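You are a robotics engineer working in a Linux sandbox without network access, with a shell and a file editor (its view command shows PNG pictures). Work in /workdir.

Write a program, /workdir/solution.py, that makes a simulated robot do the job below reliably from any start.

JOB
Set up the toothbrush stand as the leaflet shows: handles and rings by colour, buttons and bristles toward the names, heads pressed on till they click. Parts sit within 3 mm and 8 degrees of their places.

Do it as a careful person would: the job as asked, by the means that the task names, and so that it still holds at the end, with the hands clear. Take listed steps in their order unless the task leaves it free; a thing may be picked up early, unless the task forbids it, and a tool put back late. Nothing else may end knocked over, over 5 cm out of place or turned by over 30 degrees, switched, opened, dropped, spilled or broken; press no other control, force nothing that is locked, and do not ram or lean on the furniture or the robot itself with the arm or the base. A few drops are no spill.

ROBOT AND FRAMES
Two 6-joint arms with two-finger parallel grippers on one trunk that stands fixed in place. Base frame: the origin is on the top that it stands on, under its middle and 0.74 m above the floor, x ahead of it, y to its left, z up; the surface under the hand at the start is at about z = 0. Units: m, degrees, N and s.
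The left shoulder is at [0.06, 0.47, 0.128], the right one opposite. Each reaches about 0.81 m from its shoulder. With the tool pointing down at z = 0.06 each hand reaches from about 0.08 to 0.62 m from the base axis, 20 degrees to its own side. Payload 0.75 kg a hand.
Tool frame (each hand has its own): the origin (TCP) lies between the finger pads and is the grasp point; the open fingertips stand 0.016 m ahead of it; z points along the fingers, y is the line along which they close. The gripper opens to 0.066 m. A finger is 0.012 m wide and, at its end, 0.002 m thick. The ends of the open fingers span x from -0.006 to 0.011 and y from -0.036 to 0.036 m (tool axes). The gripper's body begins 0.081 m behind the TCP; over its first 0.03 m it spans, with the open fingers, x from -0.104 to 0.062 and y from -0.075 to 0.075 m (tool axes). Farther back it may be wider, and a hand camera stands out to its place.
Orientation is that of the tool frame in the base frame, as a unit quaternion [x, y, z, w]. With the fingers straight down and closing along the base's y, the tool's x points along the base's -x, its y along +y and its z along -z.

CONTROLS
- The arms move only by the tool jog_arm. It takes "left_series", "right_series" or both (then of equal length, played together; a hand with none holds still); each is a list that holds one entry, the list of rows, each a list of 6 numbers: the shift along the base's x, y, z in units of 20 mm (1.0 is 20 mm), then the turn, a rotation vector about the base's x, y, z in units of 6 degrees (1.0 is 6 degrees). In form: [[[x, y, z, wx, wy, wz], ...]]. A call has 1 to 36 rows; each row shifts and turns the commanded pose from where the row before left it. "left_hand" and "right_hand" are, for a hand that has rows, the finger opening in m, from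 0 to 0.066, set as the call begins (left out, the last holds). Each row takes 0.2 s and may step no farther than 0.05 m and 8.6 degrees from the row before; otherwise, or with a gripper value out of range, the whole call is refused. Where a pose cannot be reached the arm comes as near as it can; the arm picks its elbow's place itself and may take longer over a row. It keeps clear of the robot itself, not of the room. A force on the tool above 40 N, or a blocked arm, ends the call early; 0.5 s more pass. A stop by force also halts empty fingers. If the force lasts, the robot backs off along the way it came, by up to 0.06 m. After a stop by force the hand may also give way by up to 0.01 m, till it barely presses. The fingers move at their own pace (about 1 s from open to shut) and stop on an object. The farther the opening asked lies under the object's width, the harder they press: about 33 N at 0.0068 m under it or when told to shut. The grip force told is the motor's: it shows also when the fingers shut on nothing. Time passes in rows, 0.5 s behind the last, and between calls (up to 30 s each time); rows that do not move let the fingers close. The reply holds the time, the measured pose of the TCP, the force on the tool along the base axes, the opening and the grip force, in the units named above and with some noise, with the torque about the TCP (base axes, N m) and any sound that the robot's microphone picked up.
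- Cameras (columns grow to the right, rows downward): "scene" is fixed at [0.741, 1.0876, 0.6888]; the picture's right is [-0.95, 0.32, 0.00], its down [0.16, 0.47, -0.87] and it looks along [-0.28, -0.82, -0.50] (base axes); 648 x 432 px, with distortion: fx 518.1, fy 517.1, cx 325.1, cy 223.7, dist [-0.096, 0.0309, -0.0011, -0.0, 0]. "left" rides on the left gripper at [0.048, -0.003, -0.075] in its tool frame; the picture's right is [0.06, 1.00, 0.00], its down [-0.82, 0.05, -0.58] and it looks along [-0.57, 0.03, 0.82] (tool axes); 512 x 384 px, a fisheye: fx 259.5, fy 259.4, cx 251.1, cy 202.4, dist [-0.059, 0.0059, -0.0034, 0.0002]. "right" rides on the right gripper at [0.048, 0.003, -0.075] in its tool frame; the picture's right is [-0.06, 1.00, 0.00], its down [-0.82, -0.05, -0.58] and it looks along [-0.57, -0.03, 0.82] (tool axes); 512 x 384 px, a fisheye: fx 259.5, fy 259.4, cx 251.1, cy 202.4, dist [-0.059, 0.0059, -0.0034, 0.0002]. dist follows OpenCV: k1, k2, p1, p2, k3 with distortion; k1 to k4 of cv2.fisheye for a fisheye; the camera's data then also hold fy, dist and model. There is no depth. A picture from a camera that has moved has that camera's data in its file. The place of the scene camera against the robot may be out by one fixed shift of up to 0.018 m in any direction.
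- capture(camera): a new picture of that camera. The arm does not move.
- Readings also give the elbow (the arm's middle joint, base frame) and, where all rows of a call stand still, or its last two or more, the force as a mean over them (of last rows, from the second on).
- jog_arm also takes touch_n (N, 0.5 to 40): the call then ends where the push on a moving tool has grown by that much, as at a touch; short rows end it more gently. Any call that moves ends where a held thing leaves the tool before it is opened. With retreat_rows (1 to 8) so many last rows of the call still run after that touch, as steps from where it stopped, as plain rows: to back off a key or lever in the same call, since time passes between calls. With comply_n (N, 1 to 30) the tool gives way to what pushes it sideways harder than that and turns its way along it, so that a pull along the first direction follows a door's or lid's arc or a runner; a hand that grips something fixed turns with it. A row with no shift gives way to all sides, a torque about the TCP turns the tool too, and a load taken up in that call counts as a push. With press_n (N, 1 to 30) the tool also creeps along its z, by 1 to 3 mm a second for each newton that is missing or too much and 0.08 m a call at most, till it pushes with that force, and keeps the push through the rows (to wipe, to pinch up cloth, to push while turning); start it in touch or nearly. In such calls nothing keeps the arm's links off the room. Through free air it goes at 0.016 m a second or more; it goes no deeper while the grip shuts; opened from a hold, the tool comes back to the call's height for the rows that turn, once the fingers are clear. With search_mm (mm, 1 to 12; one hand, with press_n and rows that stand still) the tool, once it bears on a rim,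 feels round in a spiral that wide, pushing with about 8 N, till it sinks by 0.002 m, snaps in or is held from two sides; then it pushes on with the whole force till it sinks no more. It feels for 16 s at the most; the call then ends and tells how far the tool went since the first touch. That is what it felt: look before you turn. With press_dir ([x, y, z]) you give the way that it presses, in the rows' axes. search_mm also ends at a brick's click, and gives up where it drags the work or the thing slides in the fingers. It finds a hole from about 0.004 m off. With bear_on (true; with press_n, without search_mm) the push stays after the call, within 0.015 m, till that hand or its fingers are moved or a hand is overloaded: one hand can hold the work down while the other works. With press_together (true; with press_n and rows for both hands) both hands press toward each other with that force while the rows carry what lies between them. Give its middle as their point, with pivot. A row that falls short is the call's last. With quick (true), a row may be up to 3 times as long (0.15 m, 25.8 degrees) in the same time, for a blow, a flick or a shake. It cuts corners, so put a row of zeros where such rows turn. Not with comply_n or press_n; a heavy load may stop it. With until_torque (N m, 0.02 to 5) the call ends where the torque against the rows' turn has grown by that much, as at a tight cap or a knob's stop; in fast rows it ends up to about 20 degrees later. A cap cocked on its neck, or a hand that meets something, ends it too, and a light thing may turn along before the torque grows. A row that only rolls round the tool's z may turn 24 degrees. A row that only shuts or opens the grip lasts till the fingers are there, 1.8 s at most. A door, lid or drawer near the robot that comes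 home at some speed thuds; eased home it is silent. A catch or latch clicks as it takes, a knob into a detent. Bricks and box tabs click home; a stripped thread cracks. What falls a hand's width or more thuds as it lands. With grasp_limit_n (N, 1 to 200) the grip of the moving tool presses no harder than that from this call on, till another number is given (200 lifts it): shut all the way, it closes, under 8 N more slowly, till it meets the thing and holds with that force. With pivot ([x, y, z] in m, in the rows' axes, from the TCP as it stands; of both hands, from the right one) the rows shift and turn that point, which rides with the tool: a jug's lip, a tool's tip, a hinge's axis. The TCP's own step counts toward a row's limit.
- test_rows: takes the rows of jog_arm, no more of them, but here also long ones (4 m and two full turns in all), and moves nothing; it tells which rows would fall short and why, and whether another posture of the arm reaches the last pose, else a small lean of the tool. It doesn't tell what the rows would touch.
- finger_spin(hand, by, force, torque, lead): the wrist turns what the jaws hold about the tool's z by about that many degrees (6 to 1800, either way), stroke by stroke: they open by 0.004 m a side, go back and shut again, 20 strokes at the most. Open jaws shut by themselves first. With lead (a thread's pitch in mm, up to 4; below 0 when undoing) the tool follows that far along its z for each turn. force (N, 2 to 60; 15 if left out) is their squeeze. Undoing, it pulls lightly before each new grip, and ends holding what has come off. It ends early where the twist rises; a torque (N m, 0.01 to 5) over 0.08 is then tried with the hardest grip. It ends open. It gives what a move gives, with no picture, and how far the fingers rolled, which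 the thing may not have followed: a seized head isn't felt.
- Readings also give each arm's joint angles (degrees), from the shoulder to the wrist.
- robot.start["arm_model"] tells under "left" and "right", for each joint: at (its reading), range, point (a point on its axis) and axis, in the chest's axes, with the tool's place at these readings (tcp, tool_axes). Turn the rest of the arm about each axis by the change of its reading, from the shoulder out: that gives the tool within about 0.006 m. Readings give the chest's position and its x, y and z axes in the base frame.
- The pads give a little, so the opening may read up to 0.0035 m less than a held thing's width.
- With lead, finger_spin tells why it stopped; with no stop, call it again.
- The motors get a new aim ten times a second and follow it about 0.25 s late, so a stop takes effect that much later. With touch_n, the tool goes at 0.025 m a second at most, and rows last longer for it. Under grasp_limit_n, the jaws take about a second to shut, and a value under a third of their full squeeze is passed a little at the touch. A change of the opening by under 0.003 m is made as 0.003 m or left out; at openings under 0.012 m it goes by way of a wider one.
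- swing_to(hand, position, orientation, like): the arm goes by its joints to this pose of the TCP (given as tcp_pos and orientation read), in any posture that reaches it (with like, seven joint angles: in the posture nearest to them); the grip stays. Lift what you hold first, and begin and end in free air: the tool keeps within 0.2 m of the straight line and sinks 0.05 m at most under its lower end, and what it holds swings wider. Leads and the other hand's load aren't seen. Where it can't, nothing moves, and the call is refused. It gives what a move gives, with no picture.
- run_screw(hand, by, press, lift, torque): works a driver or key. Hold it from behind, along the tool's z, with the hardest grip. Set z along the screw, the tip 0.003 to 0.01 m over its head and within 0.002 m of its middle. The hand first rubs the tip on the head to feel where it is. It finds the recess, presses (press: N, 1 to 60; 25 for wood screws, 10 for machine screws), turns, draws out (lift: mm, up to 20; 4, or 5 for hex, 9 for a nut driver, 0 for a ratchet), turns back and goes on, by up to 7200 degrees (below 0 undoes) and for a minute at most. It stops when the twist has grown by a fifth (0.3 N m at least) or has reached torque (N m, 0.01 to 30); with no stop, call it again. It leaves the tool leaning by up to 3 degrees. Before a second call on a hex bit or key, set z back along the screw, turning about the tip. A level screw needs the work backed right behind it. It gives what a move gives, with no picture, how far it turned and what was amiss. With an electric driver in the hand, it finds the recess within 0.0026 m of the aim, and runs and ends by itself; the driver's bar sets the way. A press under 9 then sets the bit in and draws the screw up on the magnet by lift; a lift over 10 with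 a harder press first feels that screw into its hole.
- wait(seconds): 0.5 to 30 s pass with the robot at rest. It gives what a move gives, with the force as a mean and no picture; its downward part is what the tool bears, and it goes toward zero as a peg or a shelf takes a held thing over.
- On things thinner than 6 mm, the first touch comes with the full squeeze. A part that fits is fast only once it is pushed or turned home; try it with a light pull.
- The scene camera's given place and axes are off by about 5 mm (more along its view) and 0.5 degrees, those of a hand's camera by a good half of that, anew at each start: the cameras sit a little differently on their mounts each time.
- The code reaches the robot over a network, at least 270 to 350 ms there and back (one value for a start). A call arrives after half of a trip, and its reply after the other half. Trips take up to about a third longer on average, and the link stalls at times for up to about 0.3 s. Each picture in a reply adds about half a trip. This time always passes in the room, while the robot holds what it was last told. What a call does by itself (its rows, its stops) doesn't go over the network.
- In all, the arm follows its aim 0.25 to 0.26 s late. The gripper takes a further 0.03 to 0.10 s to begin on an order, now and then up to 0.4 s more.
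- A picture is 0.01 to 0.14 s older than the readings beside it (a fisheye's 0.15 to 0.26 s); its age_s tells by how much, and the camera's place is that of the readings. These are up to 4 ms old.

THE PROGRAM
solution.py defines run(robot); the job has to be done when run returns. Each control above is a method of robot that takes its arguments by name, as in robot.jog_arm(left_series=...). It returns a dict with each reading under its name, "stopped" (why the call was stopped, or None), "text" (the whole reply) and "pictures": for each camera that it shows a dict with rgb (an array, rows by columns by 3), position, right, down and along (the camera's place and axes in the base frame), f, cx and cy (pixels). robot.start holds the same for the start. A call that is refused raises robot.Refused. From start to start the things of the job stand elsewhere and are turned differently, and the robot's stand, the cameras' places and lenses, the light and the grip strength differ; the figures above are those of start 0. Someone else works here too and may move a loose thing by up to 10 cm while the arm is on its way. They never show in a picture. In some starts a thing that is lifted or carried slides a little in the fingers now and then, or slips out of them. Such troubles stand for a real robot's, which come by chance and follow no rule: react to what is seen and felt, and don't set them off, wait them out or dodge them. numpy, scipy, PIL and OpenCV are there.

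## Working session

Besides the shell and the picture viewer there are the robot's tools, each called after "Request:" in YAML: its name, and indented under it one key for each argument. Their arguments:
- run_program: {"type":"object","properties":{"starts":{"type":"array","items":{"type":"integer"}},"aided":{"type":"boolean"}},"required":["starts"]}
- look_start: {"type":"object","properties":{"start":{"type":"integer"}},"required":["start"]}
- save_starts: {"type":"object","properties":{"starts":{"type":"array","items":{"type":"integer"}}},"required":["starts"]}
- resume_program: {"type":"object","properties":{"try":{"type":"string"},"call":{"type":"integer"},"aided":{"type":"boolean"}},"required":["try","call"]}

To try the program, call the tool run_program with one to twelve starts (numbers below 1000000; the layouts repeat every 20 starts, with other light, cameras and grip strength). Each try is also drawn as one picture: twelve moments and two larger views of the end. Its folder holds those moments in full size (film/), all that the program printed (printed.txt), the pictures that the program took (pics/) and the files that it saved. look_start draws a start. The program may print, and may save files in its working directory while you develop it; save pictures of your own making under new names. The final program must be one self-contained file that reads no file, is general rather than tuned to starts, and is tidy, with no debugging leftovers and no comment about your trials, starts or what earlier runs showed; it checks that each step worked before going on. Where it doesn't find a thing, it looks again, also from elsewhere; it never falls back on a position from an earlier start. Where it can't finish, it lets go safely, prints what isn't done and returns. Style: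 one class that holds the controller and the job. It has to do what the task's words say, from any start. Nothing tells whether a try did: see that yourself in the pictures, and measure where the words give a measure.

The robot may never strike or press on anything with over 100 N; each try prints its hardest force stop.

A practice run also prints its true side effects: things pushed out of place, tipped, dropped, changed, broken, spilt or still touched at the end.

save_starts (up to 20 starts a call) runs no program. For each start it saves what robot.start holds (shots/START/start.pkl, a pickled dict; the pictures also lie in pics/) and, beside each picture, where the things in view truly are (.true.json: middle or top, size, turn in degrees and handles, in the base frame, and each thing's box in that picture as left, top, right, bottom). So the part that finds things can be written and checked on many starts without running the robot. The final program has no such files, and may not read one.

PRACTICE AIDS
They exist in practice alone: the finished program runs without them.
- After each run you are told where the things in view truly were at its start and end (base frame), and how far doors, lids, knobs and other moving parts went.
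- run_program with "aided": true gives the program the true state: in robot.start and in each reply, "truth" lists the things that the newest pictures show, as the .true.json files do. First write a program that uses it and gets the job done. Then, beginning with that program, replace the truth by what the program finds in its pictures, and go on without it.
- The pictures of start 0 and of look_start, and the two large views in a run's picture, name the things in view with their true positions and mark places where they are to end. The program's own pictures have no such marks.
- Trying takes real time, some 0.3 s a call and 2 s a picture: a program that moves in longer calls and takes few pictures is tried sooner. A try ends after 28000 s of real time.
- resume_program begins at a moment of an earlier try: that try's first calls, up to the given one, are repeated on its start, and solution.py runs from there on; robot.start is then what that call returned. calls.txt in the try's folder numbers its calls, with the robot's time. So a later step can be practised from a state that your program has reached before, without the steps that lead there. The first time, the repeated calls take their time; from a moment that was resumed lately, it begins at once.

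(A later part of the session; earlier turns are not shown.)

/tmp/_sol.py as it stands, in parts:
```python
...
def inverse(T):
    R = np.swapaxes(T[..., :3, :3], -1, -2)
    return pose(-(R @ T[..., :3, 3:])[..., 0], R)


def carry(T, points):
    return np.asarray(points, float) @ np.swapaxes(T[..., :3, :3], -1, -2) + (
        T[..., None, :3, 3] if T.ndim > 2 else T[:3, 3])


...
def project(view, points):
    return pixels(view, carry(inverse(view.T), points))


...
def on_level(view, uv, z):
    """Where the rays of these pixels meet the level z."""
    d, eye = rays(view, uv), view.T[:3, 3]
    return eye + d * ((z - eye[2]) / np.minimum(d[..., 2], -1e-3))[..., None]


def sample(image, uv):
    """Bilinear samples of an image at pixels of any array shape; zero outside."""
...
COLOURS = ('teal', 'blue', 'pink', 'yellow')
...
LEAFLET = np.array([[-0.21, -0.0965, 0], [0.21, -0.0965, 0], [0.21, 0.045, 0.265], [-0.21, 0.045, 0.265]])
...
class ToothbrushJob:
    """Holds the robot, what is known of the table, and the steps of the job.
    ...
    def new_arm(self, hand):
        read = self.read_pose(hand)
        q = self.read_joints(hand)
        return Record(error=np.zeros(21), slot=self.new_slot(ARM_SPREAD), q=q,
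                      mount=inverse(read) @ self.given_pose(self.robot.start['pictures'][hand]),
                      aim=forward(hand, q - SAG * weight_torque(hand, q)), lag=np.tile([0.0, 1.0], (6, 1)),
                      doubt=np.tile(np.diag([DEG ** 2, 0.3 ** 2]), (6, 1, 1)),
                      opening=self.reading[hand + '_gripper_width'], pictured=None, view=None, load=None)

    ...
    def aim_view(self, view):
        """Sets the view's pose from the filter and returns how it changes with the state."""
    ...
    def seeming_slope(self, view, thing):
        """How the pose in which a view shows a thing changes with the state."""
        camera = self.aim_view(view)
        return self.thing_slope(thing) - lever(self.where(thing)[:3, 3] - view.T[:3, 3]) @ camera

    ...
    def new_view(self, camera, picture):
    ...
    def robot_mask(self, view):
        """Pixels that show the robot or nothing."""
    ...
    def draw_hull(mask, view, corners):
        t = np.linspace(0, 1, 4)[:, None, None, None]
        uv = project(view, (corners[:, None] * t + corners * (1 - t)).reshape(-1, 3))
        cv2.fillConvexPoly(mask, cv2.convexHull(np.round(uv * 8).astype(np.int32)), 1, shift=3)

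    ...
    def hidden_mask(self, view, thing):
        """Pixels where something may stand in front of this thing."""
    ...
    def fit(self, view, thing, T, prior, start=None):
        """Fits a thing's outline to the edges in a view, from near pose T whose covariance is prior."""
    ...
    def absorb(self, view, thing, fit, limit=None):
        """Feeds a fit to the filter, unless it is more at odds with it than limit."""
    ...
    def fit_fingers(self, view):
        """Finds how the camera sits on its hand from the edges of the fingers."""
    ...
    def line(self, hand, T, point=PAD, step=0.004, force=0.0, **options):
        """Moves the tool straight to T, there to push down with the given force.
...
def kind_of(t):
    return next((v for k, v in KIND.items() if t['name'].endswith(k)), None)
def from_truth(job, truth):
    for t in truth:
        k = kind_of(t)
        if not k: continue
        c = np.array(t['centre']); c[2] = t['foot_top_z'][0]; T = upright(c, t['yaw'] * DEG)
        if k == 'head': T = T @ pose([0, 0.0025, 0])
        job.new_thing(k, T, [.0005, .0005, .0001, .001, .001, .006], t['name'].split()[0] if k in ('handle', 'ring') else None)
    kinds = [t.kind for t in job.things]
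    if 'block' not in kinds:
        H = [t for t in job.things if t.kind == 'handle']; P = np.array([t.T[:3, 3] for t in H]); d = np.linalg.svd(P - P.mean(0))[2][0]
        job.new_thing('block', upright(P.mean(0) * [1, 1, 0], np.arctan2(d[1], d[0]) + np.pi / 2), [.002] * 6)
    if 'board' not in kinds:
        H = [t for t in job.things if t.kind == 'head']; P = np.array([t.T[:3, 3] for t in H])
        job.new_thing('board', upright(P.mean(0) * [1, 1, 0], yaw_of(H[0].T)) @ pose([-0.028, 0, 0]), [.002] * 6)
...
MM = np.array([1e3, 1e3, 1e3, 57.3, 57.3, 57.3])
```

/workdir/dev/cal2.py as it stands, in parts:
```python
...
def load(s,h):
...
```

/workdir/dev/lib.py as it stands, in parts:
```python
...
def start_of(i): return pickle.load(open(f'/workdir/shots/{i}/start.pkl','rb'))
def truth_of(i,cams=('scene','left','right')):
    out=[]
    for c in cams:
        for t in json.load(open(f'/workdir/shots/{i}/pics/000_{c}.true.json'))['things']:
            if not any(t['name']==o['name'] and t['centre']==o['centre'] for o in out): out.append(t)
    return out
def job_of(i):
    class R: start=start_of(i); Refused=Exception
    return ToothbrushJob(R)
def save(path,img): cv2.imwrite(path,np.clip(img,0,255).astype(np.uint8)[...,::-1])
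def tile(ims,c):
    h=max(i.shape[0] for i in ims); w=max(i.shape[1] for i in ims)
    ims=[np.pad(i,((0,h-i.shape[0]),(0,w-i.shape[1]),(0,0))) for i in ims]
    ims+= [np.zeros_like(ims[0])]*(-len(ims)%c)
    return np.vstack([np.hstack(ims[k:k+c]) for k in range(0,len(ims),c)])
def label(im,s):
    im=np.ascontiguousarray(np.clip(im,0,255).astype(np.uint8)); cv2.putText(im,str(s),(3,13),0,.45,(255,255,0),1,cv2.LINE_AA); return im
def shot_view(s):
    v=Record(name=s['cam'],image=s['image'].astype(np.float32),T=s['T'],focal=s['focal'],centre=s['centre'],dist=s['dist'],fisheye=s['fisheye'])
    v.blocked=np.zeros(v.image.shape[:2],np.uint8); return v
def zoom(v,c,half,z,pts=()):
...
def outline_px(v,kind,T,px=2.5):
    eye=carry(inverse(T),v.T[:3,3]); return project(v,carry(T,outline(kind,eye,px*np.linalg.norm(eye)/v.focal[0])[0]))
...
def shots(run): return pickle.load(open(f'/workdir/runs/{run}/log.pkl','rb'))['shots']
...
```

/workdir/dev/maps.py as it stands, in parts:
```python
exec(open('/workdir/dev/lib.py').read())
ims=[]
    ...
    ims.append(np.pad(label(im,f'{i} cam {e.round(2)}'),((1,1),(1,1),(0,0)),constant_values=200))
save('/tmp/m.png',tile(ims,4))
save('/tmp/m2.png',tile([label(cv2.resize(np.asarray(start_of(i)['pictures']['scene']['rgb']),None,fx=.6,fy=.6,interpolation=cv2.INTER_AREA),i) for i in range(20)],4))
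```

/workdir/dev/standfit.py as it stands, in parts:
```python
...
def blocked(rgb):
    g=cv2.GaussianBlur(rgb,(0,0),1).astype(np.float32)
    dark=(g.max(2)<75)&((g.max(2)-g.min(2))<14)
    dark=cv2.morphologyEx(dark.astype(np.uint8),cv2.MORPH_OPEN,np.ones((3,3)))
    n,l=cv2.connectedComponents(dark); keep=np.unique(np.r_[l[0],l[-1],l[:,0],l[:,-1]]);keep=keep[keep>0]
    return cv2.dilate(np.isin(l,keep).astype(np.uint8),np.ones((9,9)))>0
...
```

```bash
cd /workdir && cat >> dev/lib.py <<'EOF'
RECS=sorted(glob.glob('/workdir/runs/01[46]_start*/rec.pkl'))
def merged(lists):
    out=[]
    for L in lists:
        for t in L:
            if kind_of(t) and not any(t['name']==o['name'] and np.linalg.norm(np.subtract(t['centre'],o['centre']))<.01 for o in out): out.append(t)
    return out
def layout_truth(i):
    L=[truth_of(k) for k in (i%20,i%20+40)]
    for f in RECS:
        if int(f.split('start')[1].split('/')[0])%20==i%20: d=pickle.load(open(f,'rb')); L+=[x['truth'] for x in d['rec']]
    return merged(L)
def rec_job(f):
    d=pickle.load(open(f,'rb'))
    class R: start=d['start']; Refused=Exception
    return ToothbrushJob(R),d['rec']
def replay(job,x):
    for h,(q,o) in x['stances'].items(): job.arms[h].q,job.arms[h].opening=q,o
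    return job.new_view(x['cam'],x['picture'])
EOF
cat > /tmp/a.py <<'EOF'
exec(open('/workdir/dev/lib.py').read())
print(json.dumps(truth_of(4)[2])); print([ (t['name'],t['size'],t['tilt'],t['foot_top_z']) for i in (2,4,5,12,15) for t in layout_truth(i) if 'ring' in t['name'] and t['tilt']>5])
def wide(job,v,st,w):
    S=job.seeming_slope(v,st); prior=S@job.covariance@S.T
    w=min(w,3*np.sqrt(np.trace(prior[:3,:3])/2)); g=np.arange(-int(w/.008),int(w/.008)+1)*.008
    F=[f for f in (job.fit(v,st,st.T,prior,np.r_[x,y,0,0,0,0]) for x in g for y in g) if f]
    if not F: return
    f=max(F,key=lambda f:f.count); return f.support>.7 and f.count>60 and job.absorb(v,st,f,60)
data=[]
for i in list(range(20))+list(range(40,60)):
    job=job_of(i); from_truth(job,layout_truth(i)); v=job.new_view('scene',start_of(i)['pictures']['scene'])
    ok=wide(job,v,job.things[[t.kind for t in job.things].index('stand')],.025)
    print(i,ok,(job.scene.error*MM).round(1),end=' | ')
    if ok: v.blocked=job.robot_mask(v); v.image=v.image.astype(np.uint8); data.append((i,v))
for f in RECS:
    i=int(f.split('start')[1].split('/')[0]); job,rec=rec_job(f); from_truth(job,layout_truth(i)); st=job.things[[t.kind for t in job.things].index('stand')]; V=[]
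    for x in rec:
        v=replay(job,x)
        if v.name!='scene': job.fit_fingers(v)
        V.append((v,wide(job,v,st,.045)))
    print(i,[int(bool(o)) for v,o in V])
    for v,o in V:
        job.aim_view(v); v.blocked=job.robot_mask(v); v.image=v.image.astype(np.uint8)
        if o: data.append((i,v))
pickle.dump(data,open('/tmp/cal_views.pkl','wb'))
pickle.dump({i:layout_truth(i) for i in range(20)},open('/workdir/dev/layouts.pkl','wb'))
EOF
time python3 /tmp/a.py
```

```text
{"name": "teal marker ring", "centre": [0.156, 0.179, 0.004], "size": [0.018, 0.018, 0.008], "yaw": 143.0, "tilt": 0, "foot_top_z": [0.0, 0.008], "box": [390, 331, 403, 342]}
[('teal marker ring', [0.018, 0.018, 0.008], 90, [-0.003, 0.02]), ('blue marker ring', [0.018, 0.018, 0.008], 90, [-0.003, 0.02]), ('blue marker ring', [0.018, 0.018, 0.008], 53, [-0.003, 0.021]), ('pink marker ring', [0.018, 0.018, 0.008], 180, [0.0, 0.008]), ('blue marker ring', [0.018, 0.018, 0.008], 90, [-0.003, 0.02])]
0 True [-0.4  2.5 -6.1  0.3 -0.1 -0.2] | 1 True [-2.   1.9 -8.4 -0.2 -0.1 -0.2] | 2 True [ 2.5  4.9 -6.   0.  -0.5 -0.3] | 3 True [-1.6  0.3 -6.  -0.   0.3  0.3] | 4 True [ 4.3  1.7 -9.1 -0.3 -0.1 -0.2] | 5 True [ 8.  -8.1 -8.5 -0.2 -0.1  0.1] | 6 True [-1.1  0.7 -5.7  0.6 -0.1  0.1] | 7 True [  3.   -0.  -11.6  -0.3   0.2  -0.3] | 8 True [ 5.5 -6.7 -5.8  0.2 -0.3 -0.1] | 9 True [-4.5  1.5 -3.2  0.2  0.2 -0.4] | 10 True [-3.9  0.8 -3.9  0.3 -0.  -0.2] | 11 True [ 1.3  3.2 -8.5  0.6  0.3 -0.1] | 12 True [ 2.1  4.  -5.2 -0.3  0.5 -0.1] | 13 True [ -6.9   1.  -10.    0.4  -0.2  -0.1] | 14 True [ -2.4  -3.6 -13.    0.3   0.    0.4] | 15 True [ 4.2  0.2 -5.5  0.3  0.2  0.4] | 16 True [ 1.5 -5.1 -2.9  0.2  0.4  0.1] | 17 True [-0.   4.5 -6.8  0.6 -0.  -0.4] | 18 True [-0.9  7.2  0.5  0.1  0.1 -0.2] | 19 True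 [ -1.5  -1.4 -11.4  -0.2  -0.3  -0.3] | 40 True [ 2.3  3.8 -2.9 -0.  -0.4 -0.3] | 41 True [ 11.4   9.2 -24.6  -0.3  -0.   -0.4] | 42 False [0. 0. 0. 0. 0. 0.] | 43 True [ 1.3 -7.5 -2.9  0.   0.2 -0.3] | 44 True [ -7.   -5.  -10.3   0.3   0.1  -0.5] | 45 True [ 2.9 -6.4 -3.  -0.2  0.4  0.1] | 46 False [0. 0. 0. 0. 0. 0.] | 47 True [ 4.1  0.7 -7.7  0.2  0.1 -0.4] | 48 True [  6.1  -4.4 -10.9  -0.3   0.2  -0.3] | 49 True [-1.9 -5.6 -6.1  0.2  0.1 -0.3] | 50 True [ 0.2 -2.4 -7.2  0.1 -0.4  0.2] | 51 True [-3.9 -6.8 -3.6 -0.4 -0.  -0.4] | 52 True [ 6.   6.8 -7.   0.   0.1 -0.1] | 53 True [-5.  -0.6 -3.1  0.7  0.1  0. ] | 54 True [ -2.6   1.5 -12.8   0.2  -0.    0.1] | 55 True [ 10.3   5.6 -13.5  -0.1   0.7   0.1] | 56 True [-2.9 -6.9 -2.  -0.3 -0.1  0.4] | 57 True [-5.  -6.  -9.8  0.  -0.2 -0.4] | 58 True [-4.1 -0.4 -9.  -0.  -0.3  0.3] | 59 True [-3.  -6.6 -5.   0.3 -0.8 -1. ] | 20 [1, 1, 1, 1, 1, 1, 1, 1, 1]
21 [0, 0, 1, 1, 1, 1, 1, 1, 1]
22 [0, 0, 1, 1, 1, 1, 1, 1, 1]
36 [0, 0, 1, 1, 1, 1, 1, 1, 1]
24 [0, 0, 1, 1, 1, 1, 1, 1, 1]
25 [1, 1, 1, 1, 1, 1, 1, 1, 1]
31 [0, 0, 1, 1, 1, 1, 1, 1, 1]
32 [0, 0, 1, 1, 1, 1, 1, 1, 1]
35 [0, 0, 0, 1, 1, 1, 1, 1, 1]
real	1m25.781s
user	1m23.571s
sys	0m0.708s
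```

```bash
cd /workdir && cat dev/plot.py | head -20; cat > /tmp/a.py <<'EOF'
exec(open('/workdir/dev/lib.py').read())
data=pickle.load(open('/tmp/cal_views.pkl','rb')); LT=pickle.load(open('/workdir/dev/layouts.pkl','rb'))
rng=np.random.default_rng(0); rows=[]
def feat(c):
    l=np.log(c+6.); return np.stack([l[...,0]-l[...,1],l[...,2]-l[...,1],l.mean(-1)],-1)
for i,v in data:
    v.image=v.image.astype(np.float32); job=job_of(8); job.things=[]; from_truth(job,LT[i%20]); F=feat(v.image)
    uv=np.stack(np.meshgrid(np.arange(0,v.image.shape[1],4),np.arange(0,v.image.shape[0],4)),-1).reshape(-1,2); P=on_level(v,uv,0)
    f=F[uv[:,1],uv[:,0]]; ok=(v.blocked[uv[:,1],uv[:,0]]==0)&(np.abs(P[:,1])<.58)&(np.abs(P[:,0]-.2)<.5)&(f[:,1]-f[:,0]>.2)&(f[:,2]>3.6)
    if ok.sum()<100: continue
    tab=np.median(f[ok],0)
    for x in f[ok][rng.choice(ok.sum(),40)]: rows.append(('table',i,v.name,x,tab))
    eye=v.T[:3,3]
    for t in job.things:
        if t.kind=='stand': p=np.c_[rng.uniform(-.15,.15,20),rng.choice([-.032,.032],20),np.full(20,.03)]
        elif t.kind=='board': p=np.c_[rng.uniform(-.045,0,20),rng.uniform(-.11,.11,20),np.full(20,.012)]
        elif t.kind=='block': p=np.c_[rng.choice([-.022,.022],20),rng.uniform(-.11,.11,20),np.full(20,.024)]
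        elif t.kind=='handle': p=np.c_[rng.uniform(-.006,.006,(20,2)),rng.uniform(.04,.1,20)]
        elif t.kind=='cup': p=np.c_[rng.uniform(-.012,.012,(20,2)),rng.uniform(.02,.06,20)]
        elif t.kind=='head': p=np.c_[np.zeros((20,2)),rng.uniform(.0,.075,20)]
        elif t.kind=='ring': a=rng.uniform(0,7,20); p=np.c_[.0068*np.cos(a),.0068*np.sin(a),np.full(20,.006)]
        else: p=LEAFLET[0]+rng.uniform(.05,.95,(20,1))*(LEAFLET[1]-LEAFLET[0])+rng.uniform(.05,.95,(20,1))*(LEAFLET[3]-LEAFLET[0])
        X=carry(t.T,p); u=project(v,X)
        m=job.hidden_mask(v,t) if t.kind!='leaflet' else v.blocked.copy()
        lf=[o for o in job.things if o.kind=='leaflet']
        if lf and t.kind!='leaflet' and np.linalg.norm(lf[0].T[:2,3]-eye[:2])<np.linalg.norm(t.T[:2,3]-eye[:2]): job.draw_hull(m,v,carry(lf[0].T,LEAFLET))
        s=sample(1-m.astype(np.float32),u)>.9
        if np.linalg.norm(t.T[:3,3]-eye)>(1.3 if v.name=='scene' else .6): continue
        for x in sample(F,u[s]): rows.append((t.kind+' '+(t.colour or ''),i,v.name,x,tab))
pickle.dump(rows,open('/tmp/rows.pkl','wb'))
C={'table':(120,160,255),'stand ':(255,255,200),'board ':(255,170,60),'block ':(170,90,30),'cup ':(0,220,0),'head ':(255,255,255),'leaflet ':(140,140,140),'handle teal':(0,220,220),'handle blue':(40,40,255),'handle pink':(255,90,180),'handle yellow':(255,255,0)}
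for k in COLOURS: C['ring '+k]=C['handle '+k]
ims=[]
for sel in (lambda n:not n.startswith('ring'),lambda n:n.startswith(('ring','table'))):
  for mode in (0,1,2):
    im=np.zeros((480,520,3),np.uint8)
    for g in np.arange(-2,2.1,.5):
        cv2.line(im,(int(260+g*200),0),(int(260+g*200),480),(50,50,50)); cv2.line(im,(0,int(200-g*180)),(520,int(200-g*180)),(50,50,50))
    for k in rng.permutation(len(rows)):
        n,i,cam,x,tab=rows[k]
        if not sel(n): continue
        y=x if mode==0 else x-tab
        px,py=(y[0],y[1]) if mode<2 else (y[2],y[1]-y[0])
        if mode==2: py*=.7
        cv2.circle(im,(int(260+px*200),int(200-py*180)),0,C[n],-1)
    ims.append(label(im,['raw a,b','rel a,b','rel L, .7(b-a)'][mode]))
save('/tmp/m.png',tile(ims,3))
for n in C:
    X=np.array([x-t for m,i,c,x,t in rows if m==n]); R=np.array([x for m,i,c,x,t in rows if m==n]); print('%14s'%n,len(X),'rel',np.percentile(X,[15,50,85],axis=0).T.round(2).tolist(),'raw',np.median(R,0).round(2), (np.subtract(*np.percentile(R,[85,15],axis=0))).round(2))
EOF
python3 /tmp/a.py
```

```text
def plot(series,w=420,h=260,title='',lim=None):
    """series: list of (x,y,colour)"""
    im=np.full((h,w,3),255,np.uint8)
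    X=np.concatenate([np.asarray(s[0],float) for s in series]);Y=np.concatenate([np.asarray(s[1],float) for s in series])
    x0,x1,y0,y1=lim or (X.min(),X.max(),Y.min(),Y.max())
    if y1-y0<1e-9:y1=y0+1
    if x1-x0<1e-9:x1=x0+1
    f=lambda x,y:(int(40+(x-x0)/(x1-x0)*(w-50)),int(h-20-(y-y0)/(y1-y0)*(h-40)))
    for k in np.linspace(0,1,5):
        y=y0+k*(y1-y0);cv2.line(im,f(x0,y),f(x1,y),(220,220,220));cv2.putText(im,'%.2f'%y,(0,f(x0,y)[1]),0,.33,(0,0,0))
        x=x0+k*(x1-x0);cv2.line(im,f(x,y0),f(x,y1),(220,220,220));cv2.putText(im,'%.2f'%x,(f(x,y0)[0]-14,h-5),0,.33,(0,0,0))
    for s in series:
        P=[f(a,b) for a,b in zip(s[0],s[1])]
        if len(s)<4:
            for a,b in zip(P,P[1:]): cv2.line(im,a,b,s[2],1,cv2.LINE_AA)
        for a in P: cv2.circle(im,a,2,s[2],-1)
    cv2.putText(im,title,(45,13),0,.42,(0,0,0)); return im
COL=[(220,0,0),(0,150,0),(0,0,220),(200,150,0),(180,0,180),(0,170,170)]
         table 4160 rel [[-0.02, 0.0, 0.02], [-0.02, 0.0, 0.02], [-0.19, 0.0, 0.13]] raw [-0.16  0.15  4.93] [0.08 0.08 0.48]
        stand  1487 rel [[0.19, 0.21, 0.22], [-0.26, -0.24, -0.22], [0.25, 0.34, 0.44]] raw [ 0.05 -0.09  5.25] [0.07 0.08 0.35]
        board  1193 rel [[0.33, 0.36, 0.4], [-0.55, -0.51, -0.44], [-0.09, 0.04, 0.17]] raw [ 0.2  -0.35  4.96] [0.1  0.13 0.42]
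        block  630 rel [[0.35, 0.39, 0.42], [-0.55, -0.48, -0.38], [-0.59, -0.41, -0.23]] raw [ 0.22 -0.32  4.45] [0.11 0.19 0.52]
          cup  1159 rel [[-0.11, -0.05, 0.0], [-0.37, -0.29, -0.24], [-1.27, -0.34, -0.04]] raw [-0.21 -0.14  4.55] [0.13 0.15 1.24]
         head  5076 rel [[0.16, 0.2, 0.23], [-0.24, -0.2, -0.15], [-0.03, 0.13, 0.38]] raw [ 0.04 -0.04  5.06] [0.1  0.11 0.41]
      leaflet  679 rel [[0.16, 0.18, 0.22], [-0.25, -0.19, -0.17], [-0.2, 0.19, 0.35]] raw [ 0.02 -0.04  5.05] [0.1  0.11 0.58]
   handle teal 956 rel [[-0.87, -0.78, -0.5], [-0.15, -0.12, -0.08], [-0.93, -0.78, -0.57]] raw [-0.93  0.04  4.1 ] [0.36 0.1  0.5 ]
   handle blue 1095 rel [[-0.27, -0.2, -0.05], [0.35, 0.47, 0.52], [-0.96, -0.79, -0.61]] raw [-0.35  0.62  4.1 ] [0.24 0.18 0.4 ]
   handle pink 769 rel [[0.67, 0.71, 0.74], [0.03, 0.06, 0.09], [-0.39, -0.23, -0.07]] raw [0.55 0.22 4.66] [0.1  0.1  0.47]
 handle yellow 1023 rel [[0.32, 0.35, 0.37], [-1.53, -1.4, -1.12], [-0.63, -0.47, -0.31]] raw [ 0.19 -1.25  4.39] [0.08 0.44 0.43]
     ring teal 1346 rel [[-0.57, -0.33, -0.11], [-0.24, -0.14, -0.06], [-0.68, -0.39, -0.16]] raw [-0.49  0.02  4.5 ] [0.48 0.2  0.61]
     ring blue 1284 rel [[-0.16, -0.07, 0.13], [0.09, 0.29, 0.41], [-0.86, -0.58, -0.34]] raw [-0.22  0.44  4.32] [0.3  0.31 0.64]
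     ring pink 1302 rel [[0.41, 0.55, 0.68], [-0.05, 0.02, 0.06], [-0.22, 0.03, 0.26]] raw [0.39 0.16 4.92] [0.28 0.13 0.48]
   ring yellow 1314 rel [[0.27, 0.33, 0.37], [-1.21, -0.92, -0.61], [-0.38, -0.1, 0.11]] raw [ 0.17 -0.76  4.82] [0.12 0.61 0.56]
```

View /tmp/m.png

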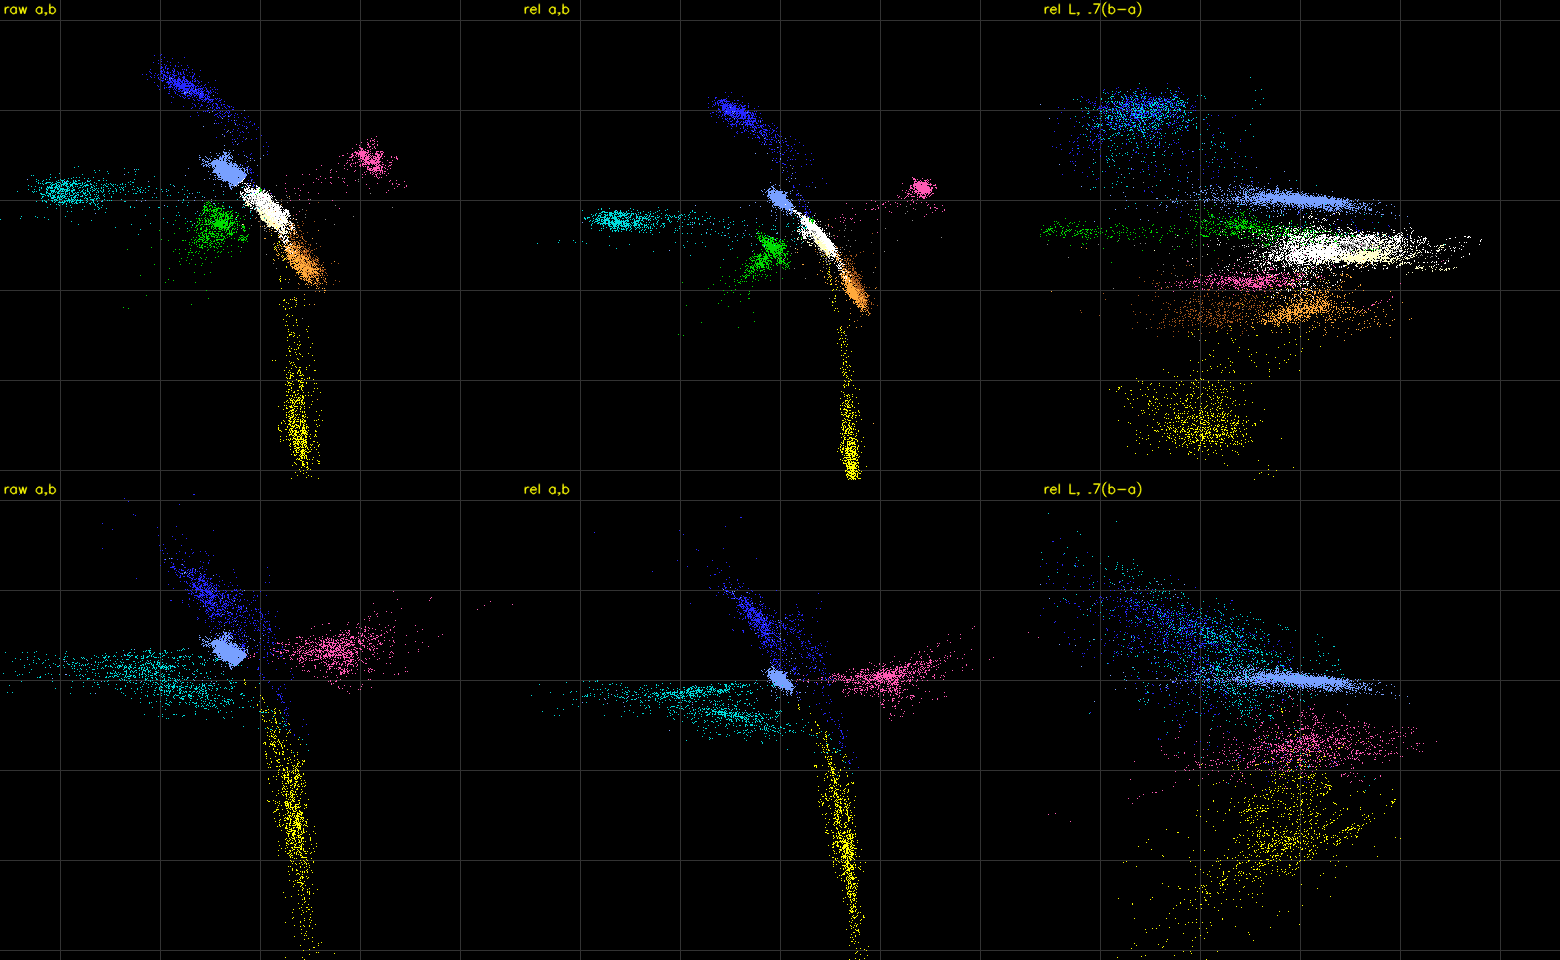

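```bash
cd /workdir && cat > /tmp/a.py <<'EOF'
exec(open('/workdir/dev/lib.py').read())
sh=shots('013_start8'); ims=[]
for s in [s for s in sh if s['tag'] in('view head','view shaft','placed','above')][:8]:
    ims.append(label(zoom(shot_view(s),(256,130),(130,110),1.5),s['tag']))
data=pickle.load(open('/tmp/cal_views.pkl','rb')); LT=pickle.load(open('/workdir/dev/layouts.pkl','rb')); cand=[]
for i,v in data:
    job=job_of(8); job.things=[]; from_truth(job,LT[i%20]); v.image=v.image.astype(np.float32)
    for t in job.things:
        if t.kind in('cup','handle'):
            c=carry(t.T,[0,0,.04 if t.kind=='cup' else .07]); e=carry(inverse(t.T),v.T[:3,3]); d=np.linalg.norm(c-v.T[:3,3]); u=project(v,c)
            if sample(1-cv2.dilate(v.blocked,np.ones((31,31))).astype(np.float32),u)>.9 and (t.kind=='cup' or -e[1]>.6*d): cand.append((t.kind,d/v.focal[0],v,t,u))
for kind in('cup','handle'):
    for k,d,v,t,u in sorted([c for c in cand if c[0]==kind],key=lambda c:c[1])[:4]:
        h=.075/d; ims.append(zoom(v,u,(h*1.18,h),165/h,[(outline_px(v,kind,t.T),(255,0,0))] if kind=='cup' else ()))
save('/tmp/m.png',tile(ims,4))
EOF
python3 /tmp/a.py
```

```text
(no output)
```

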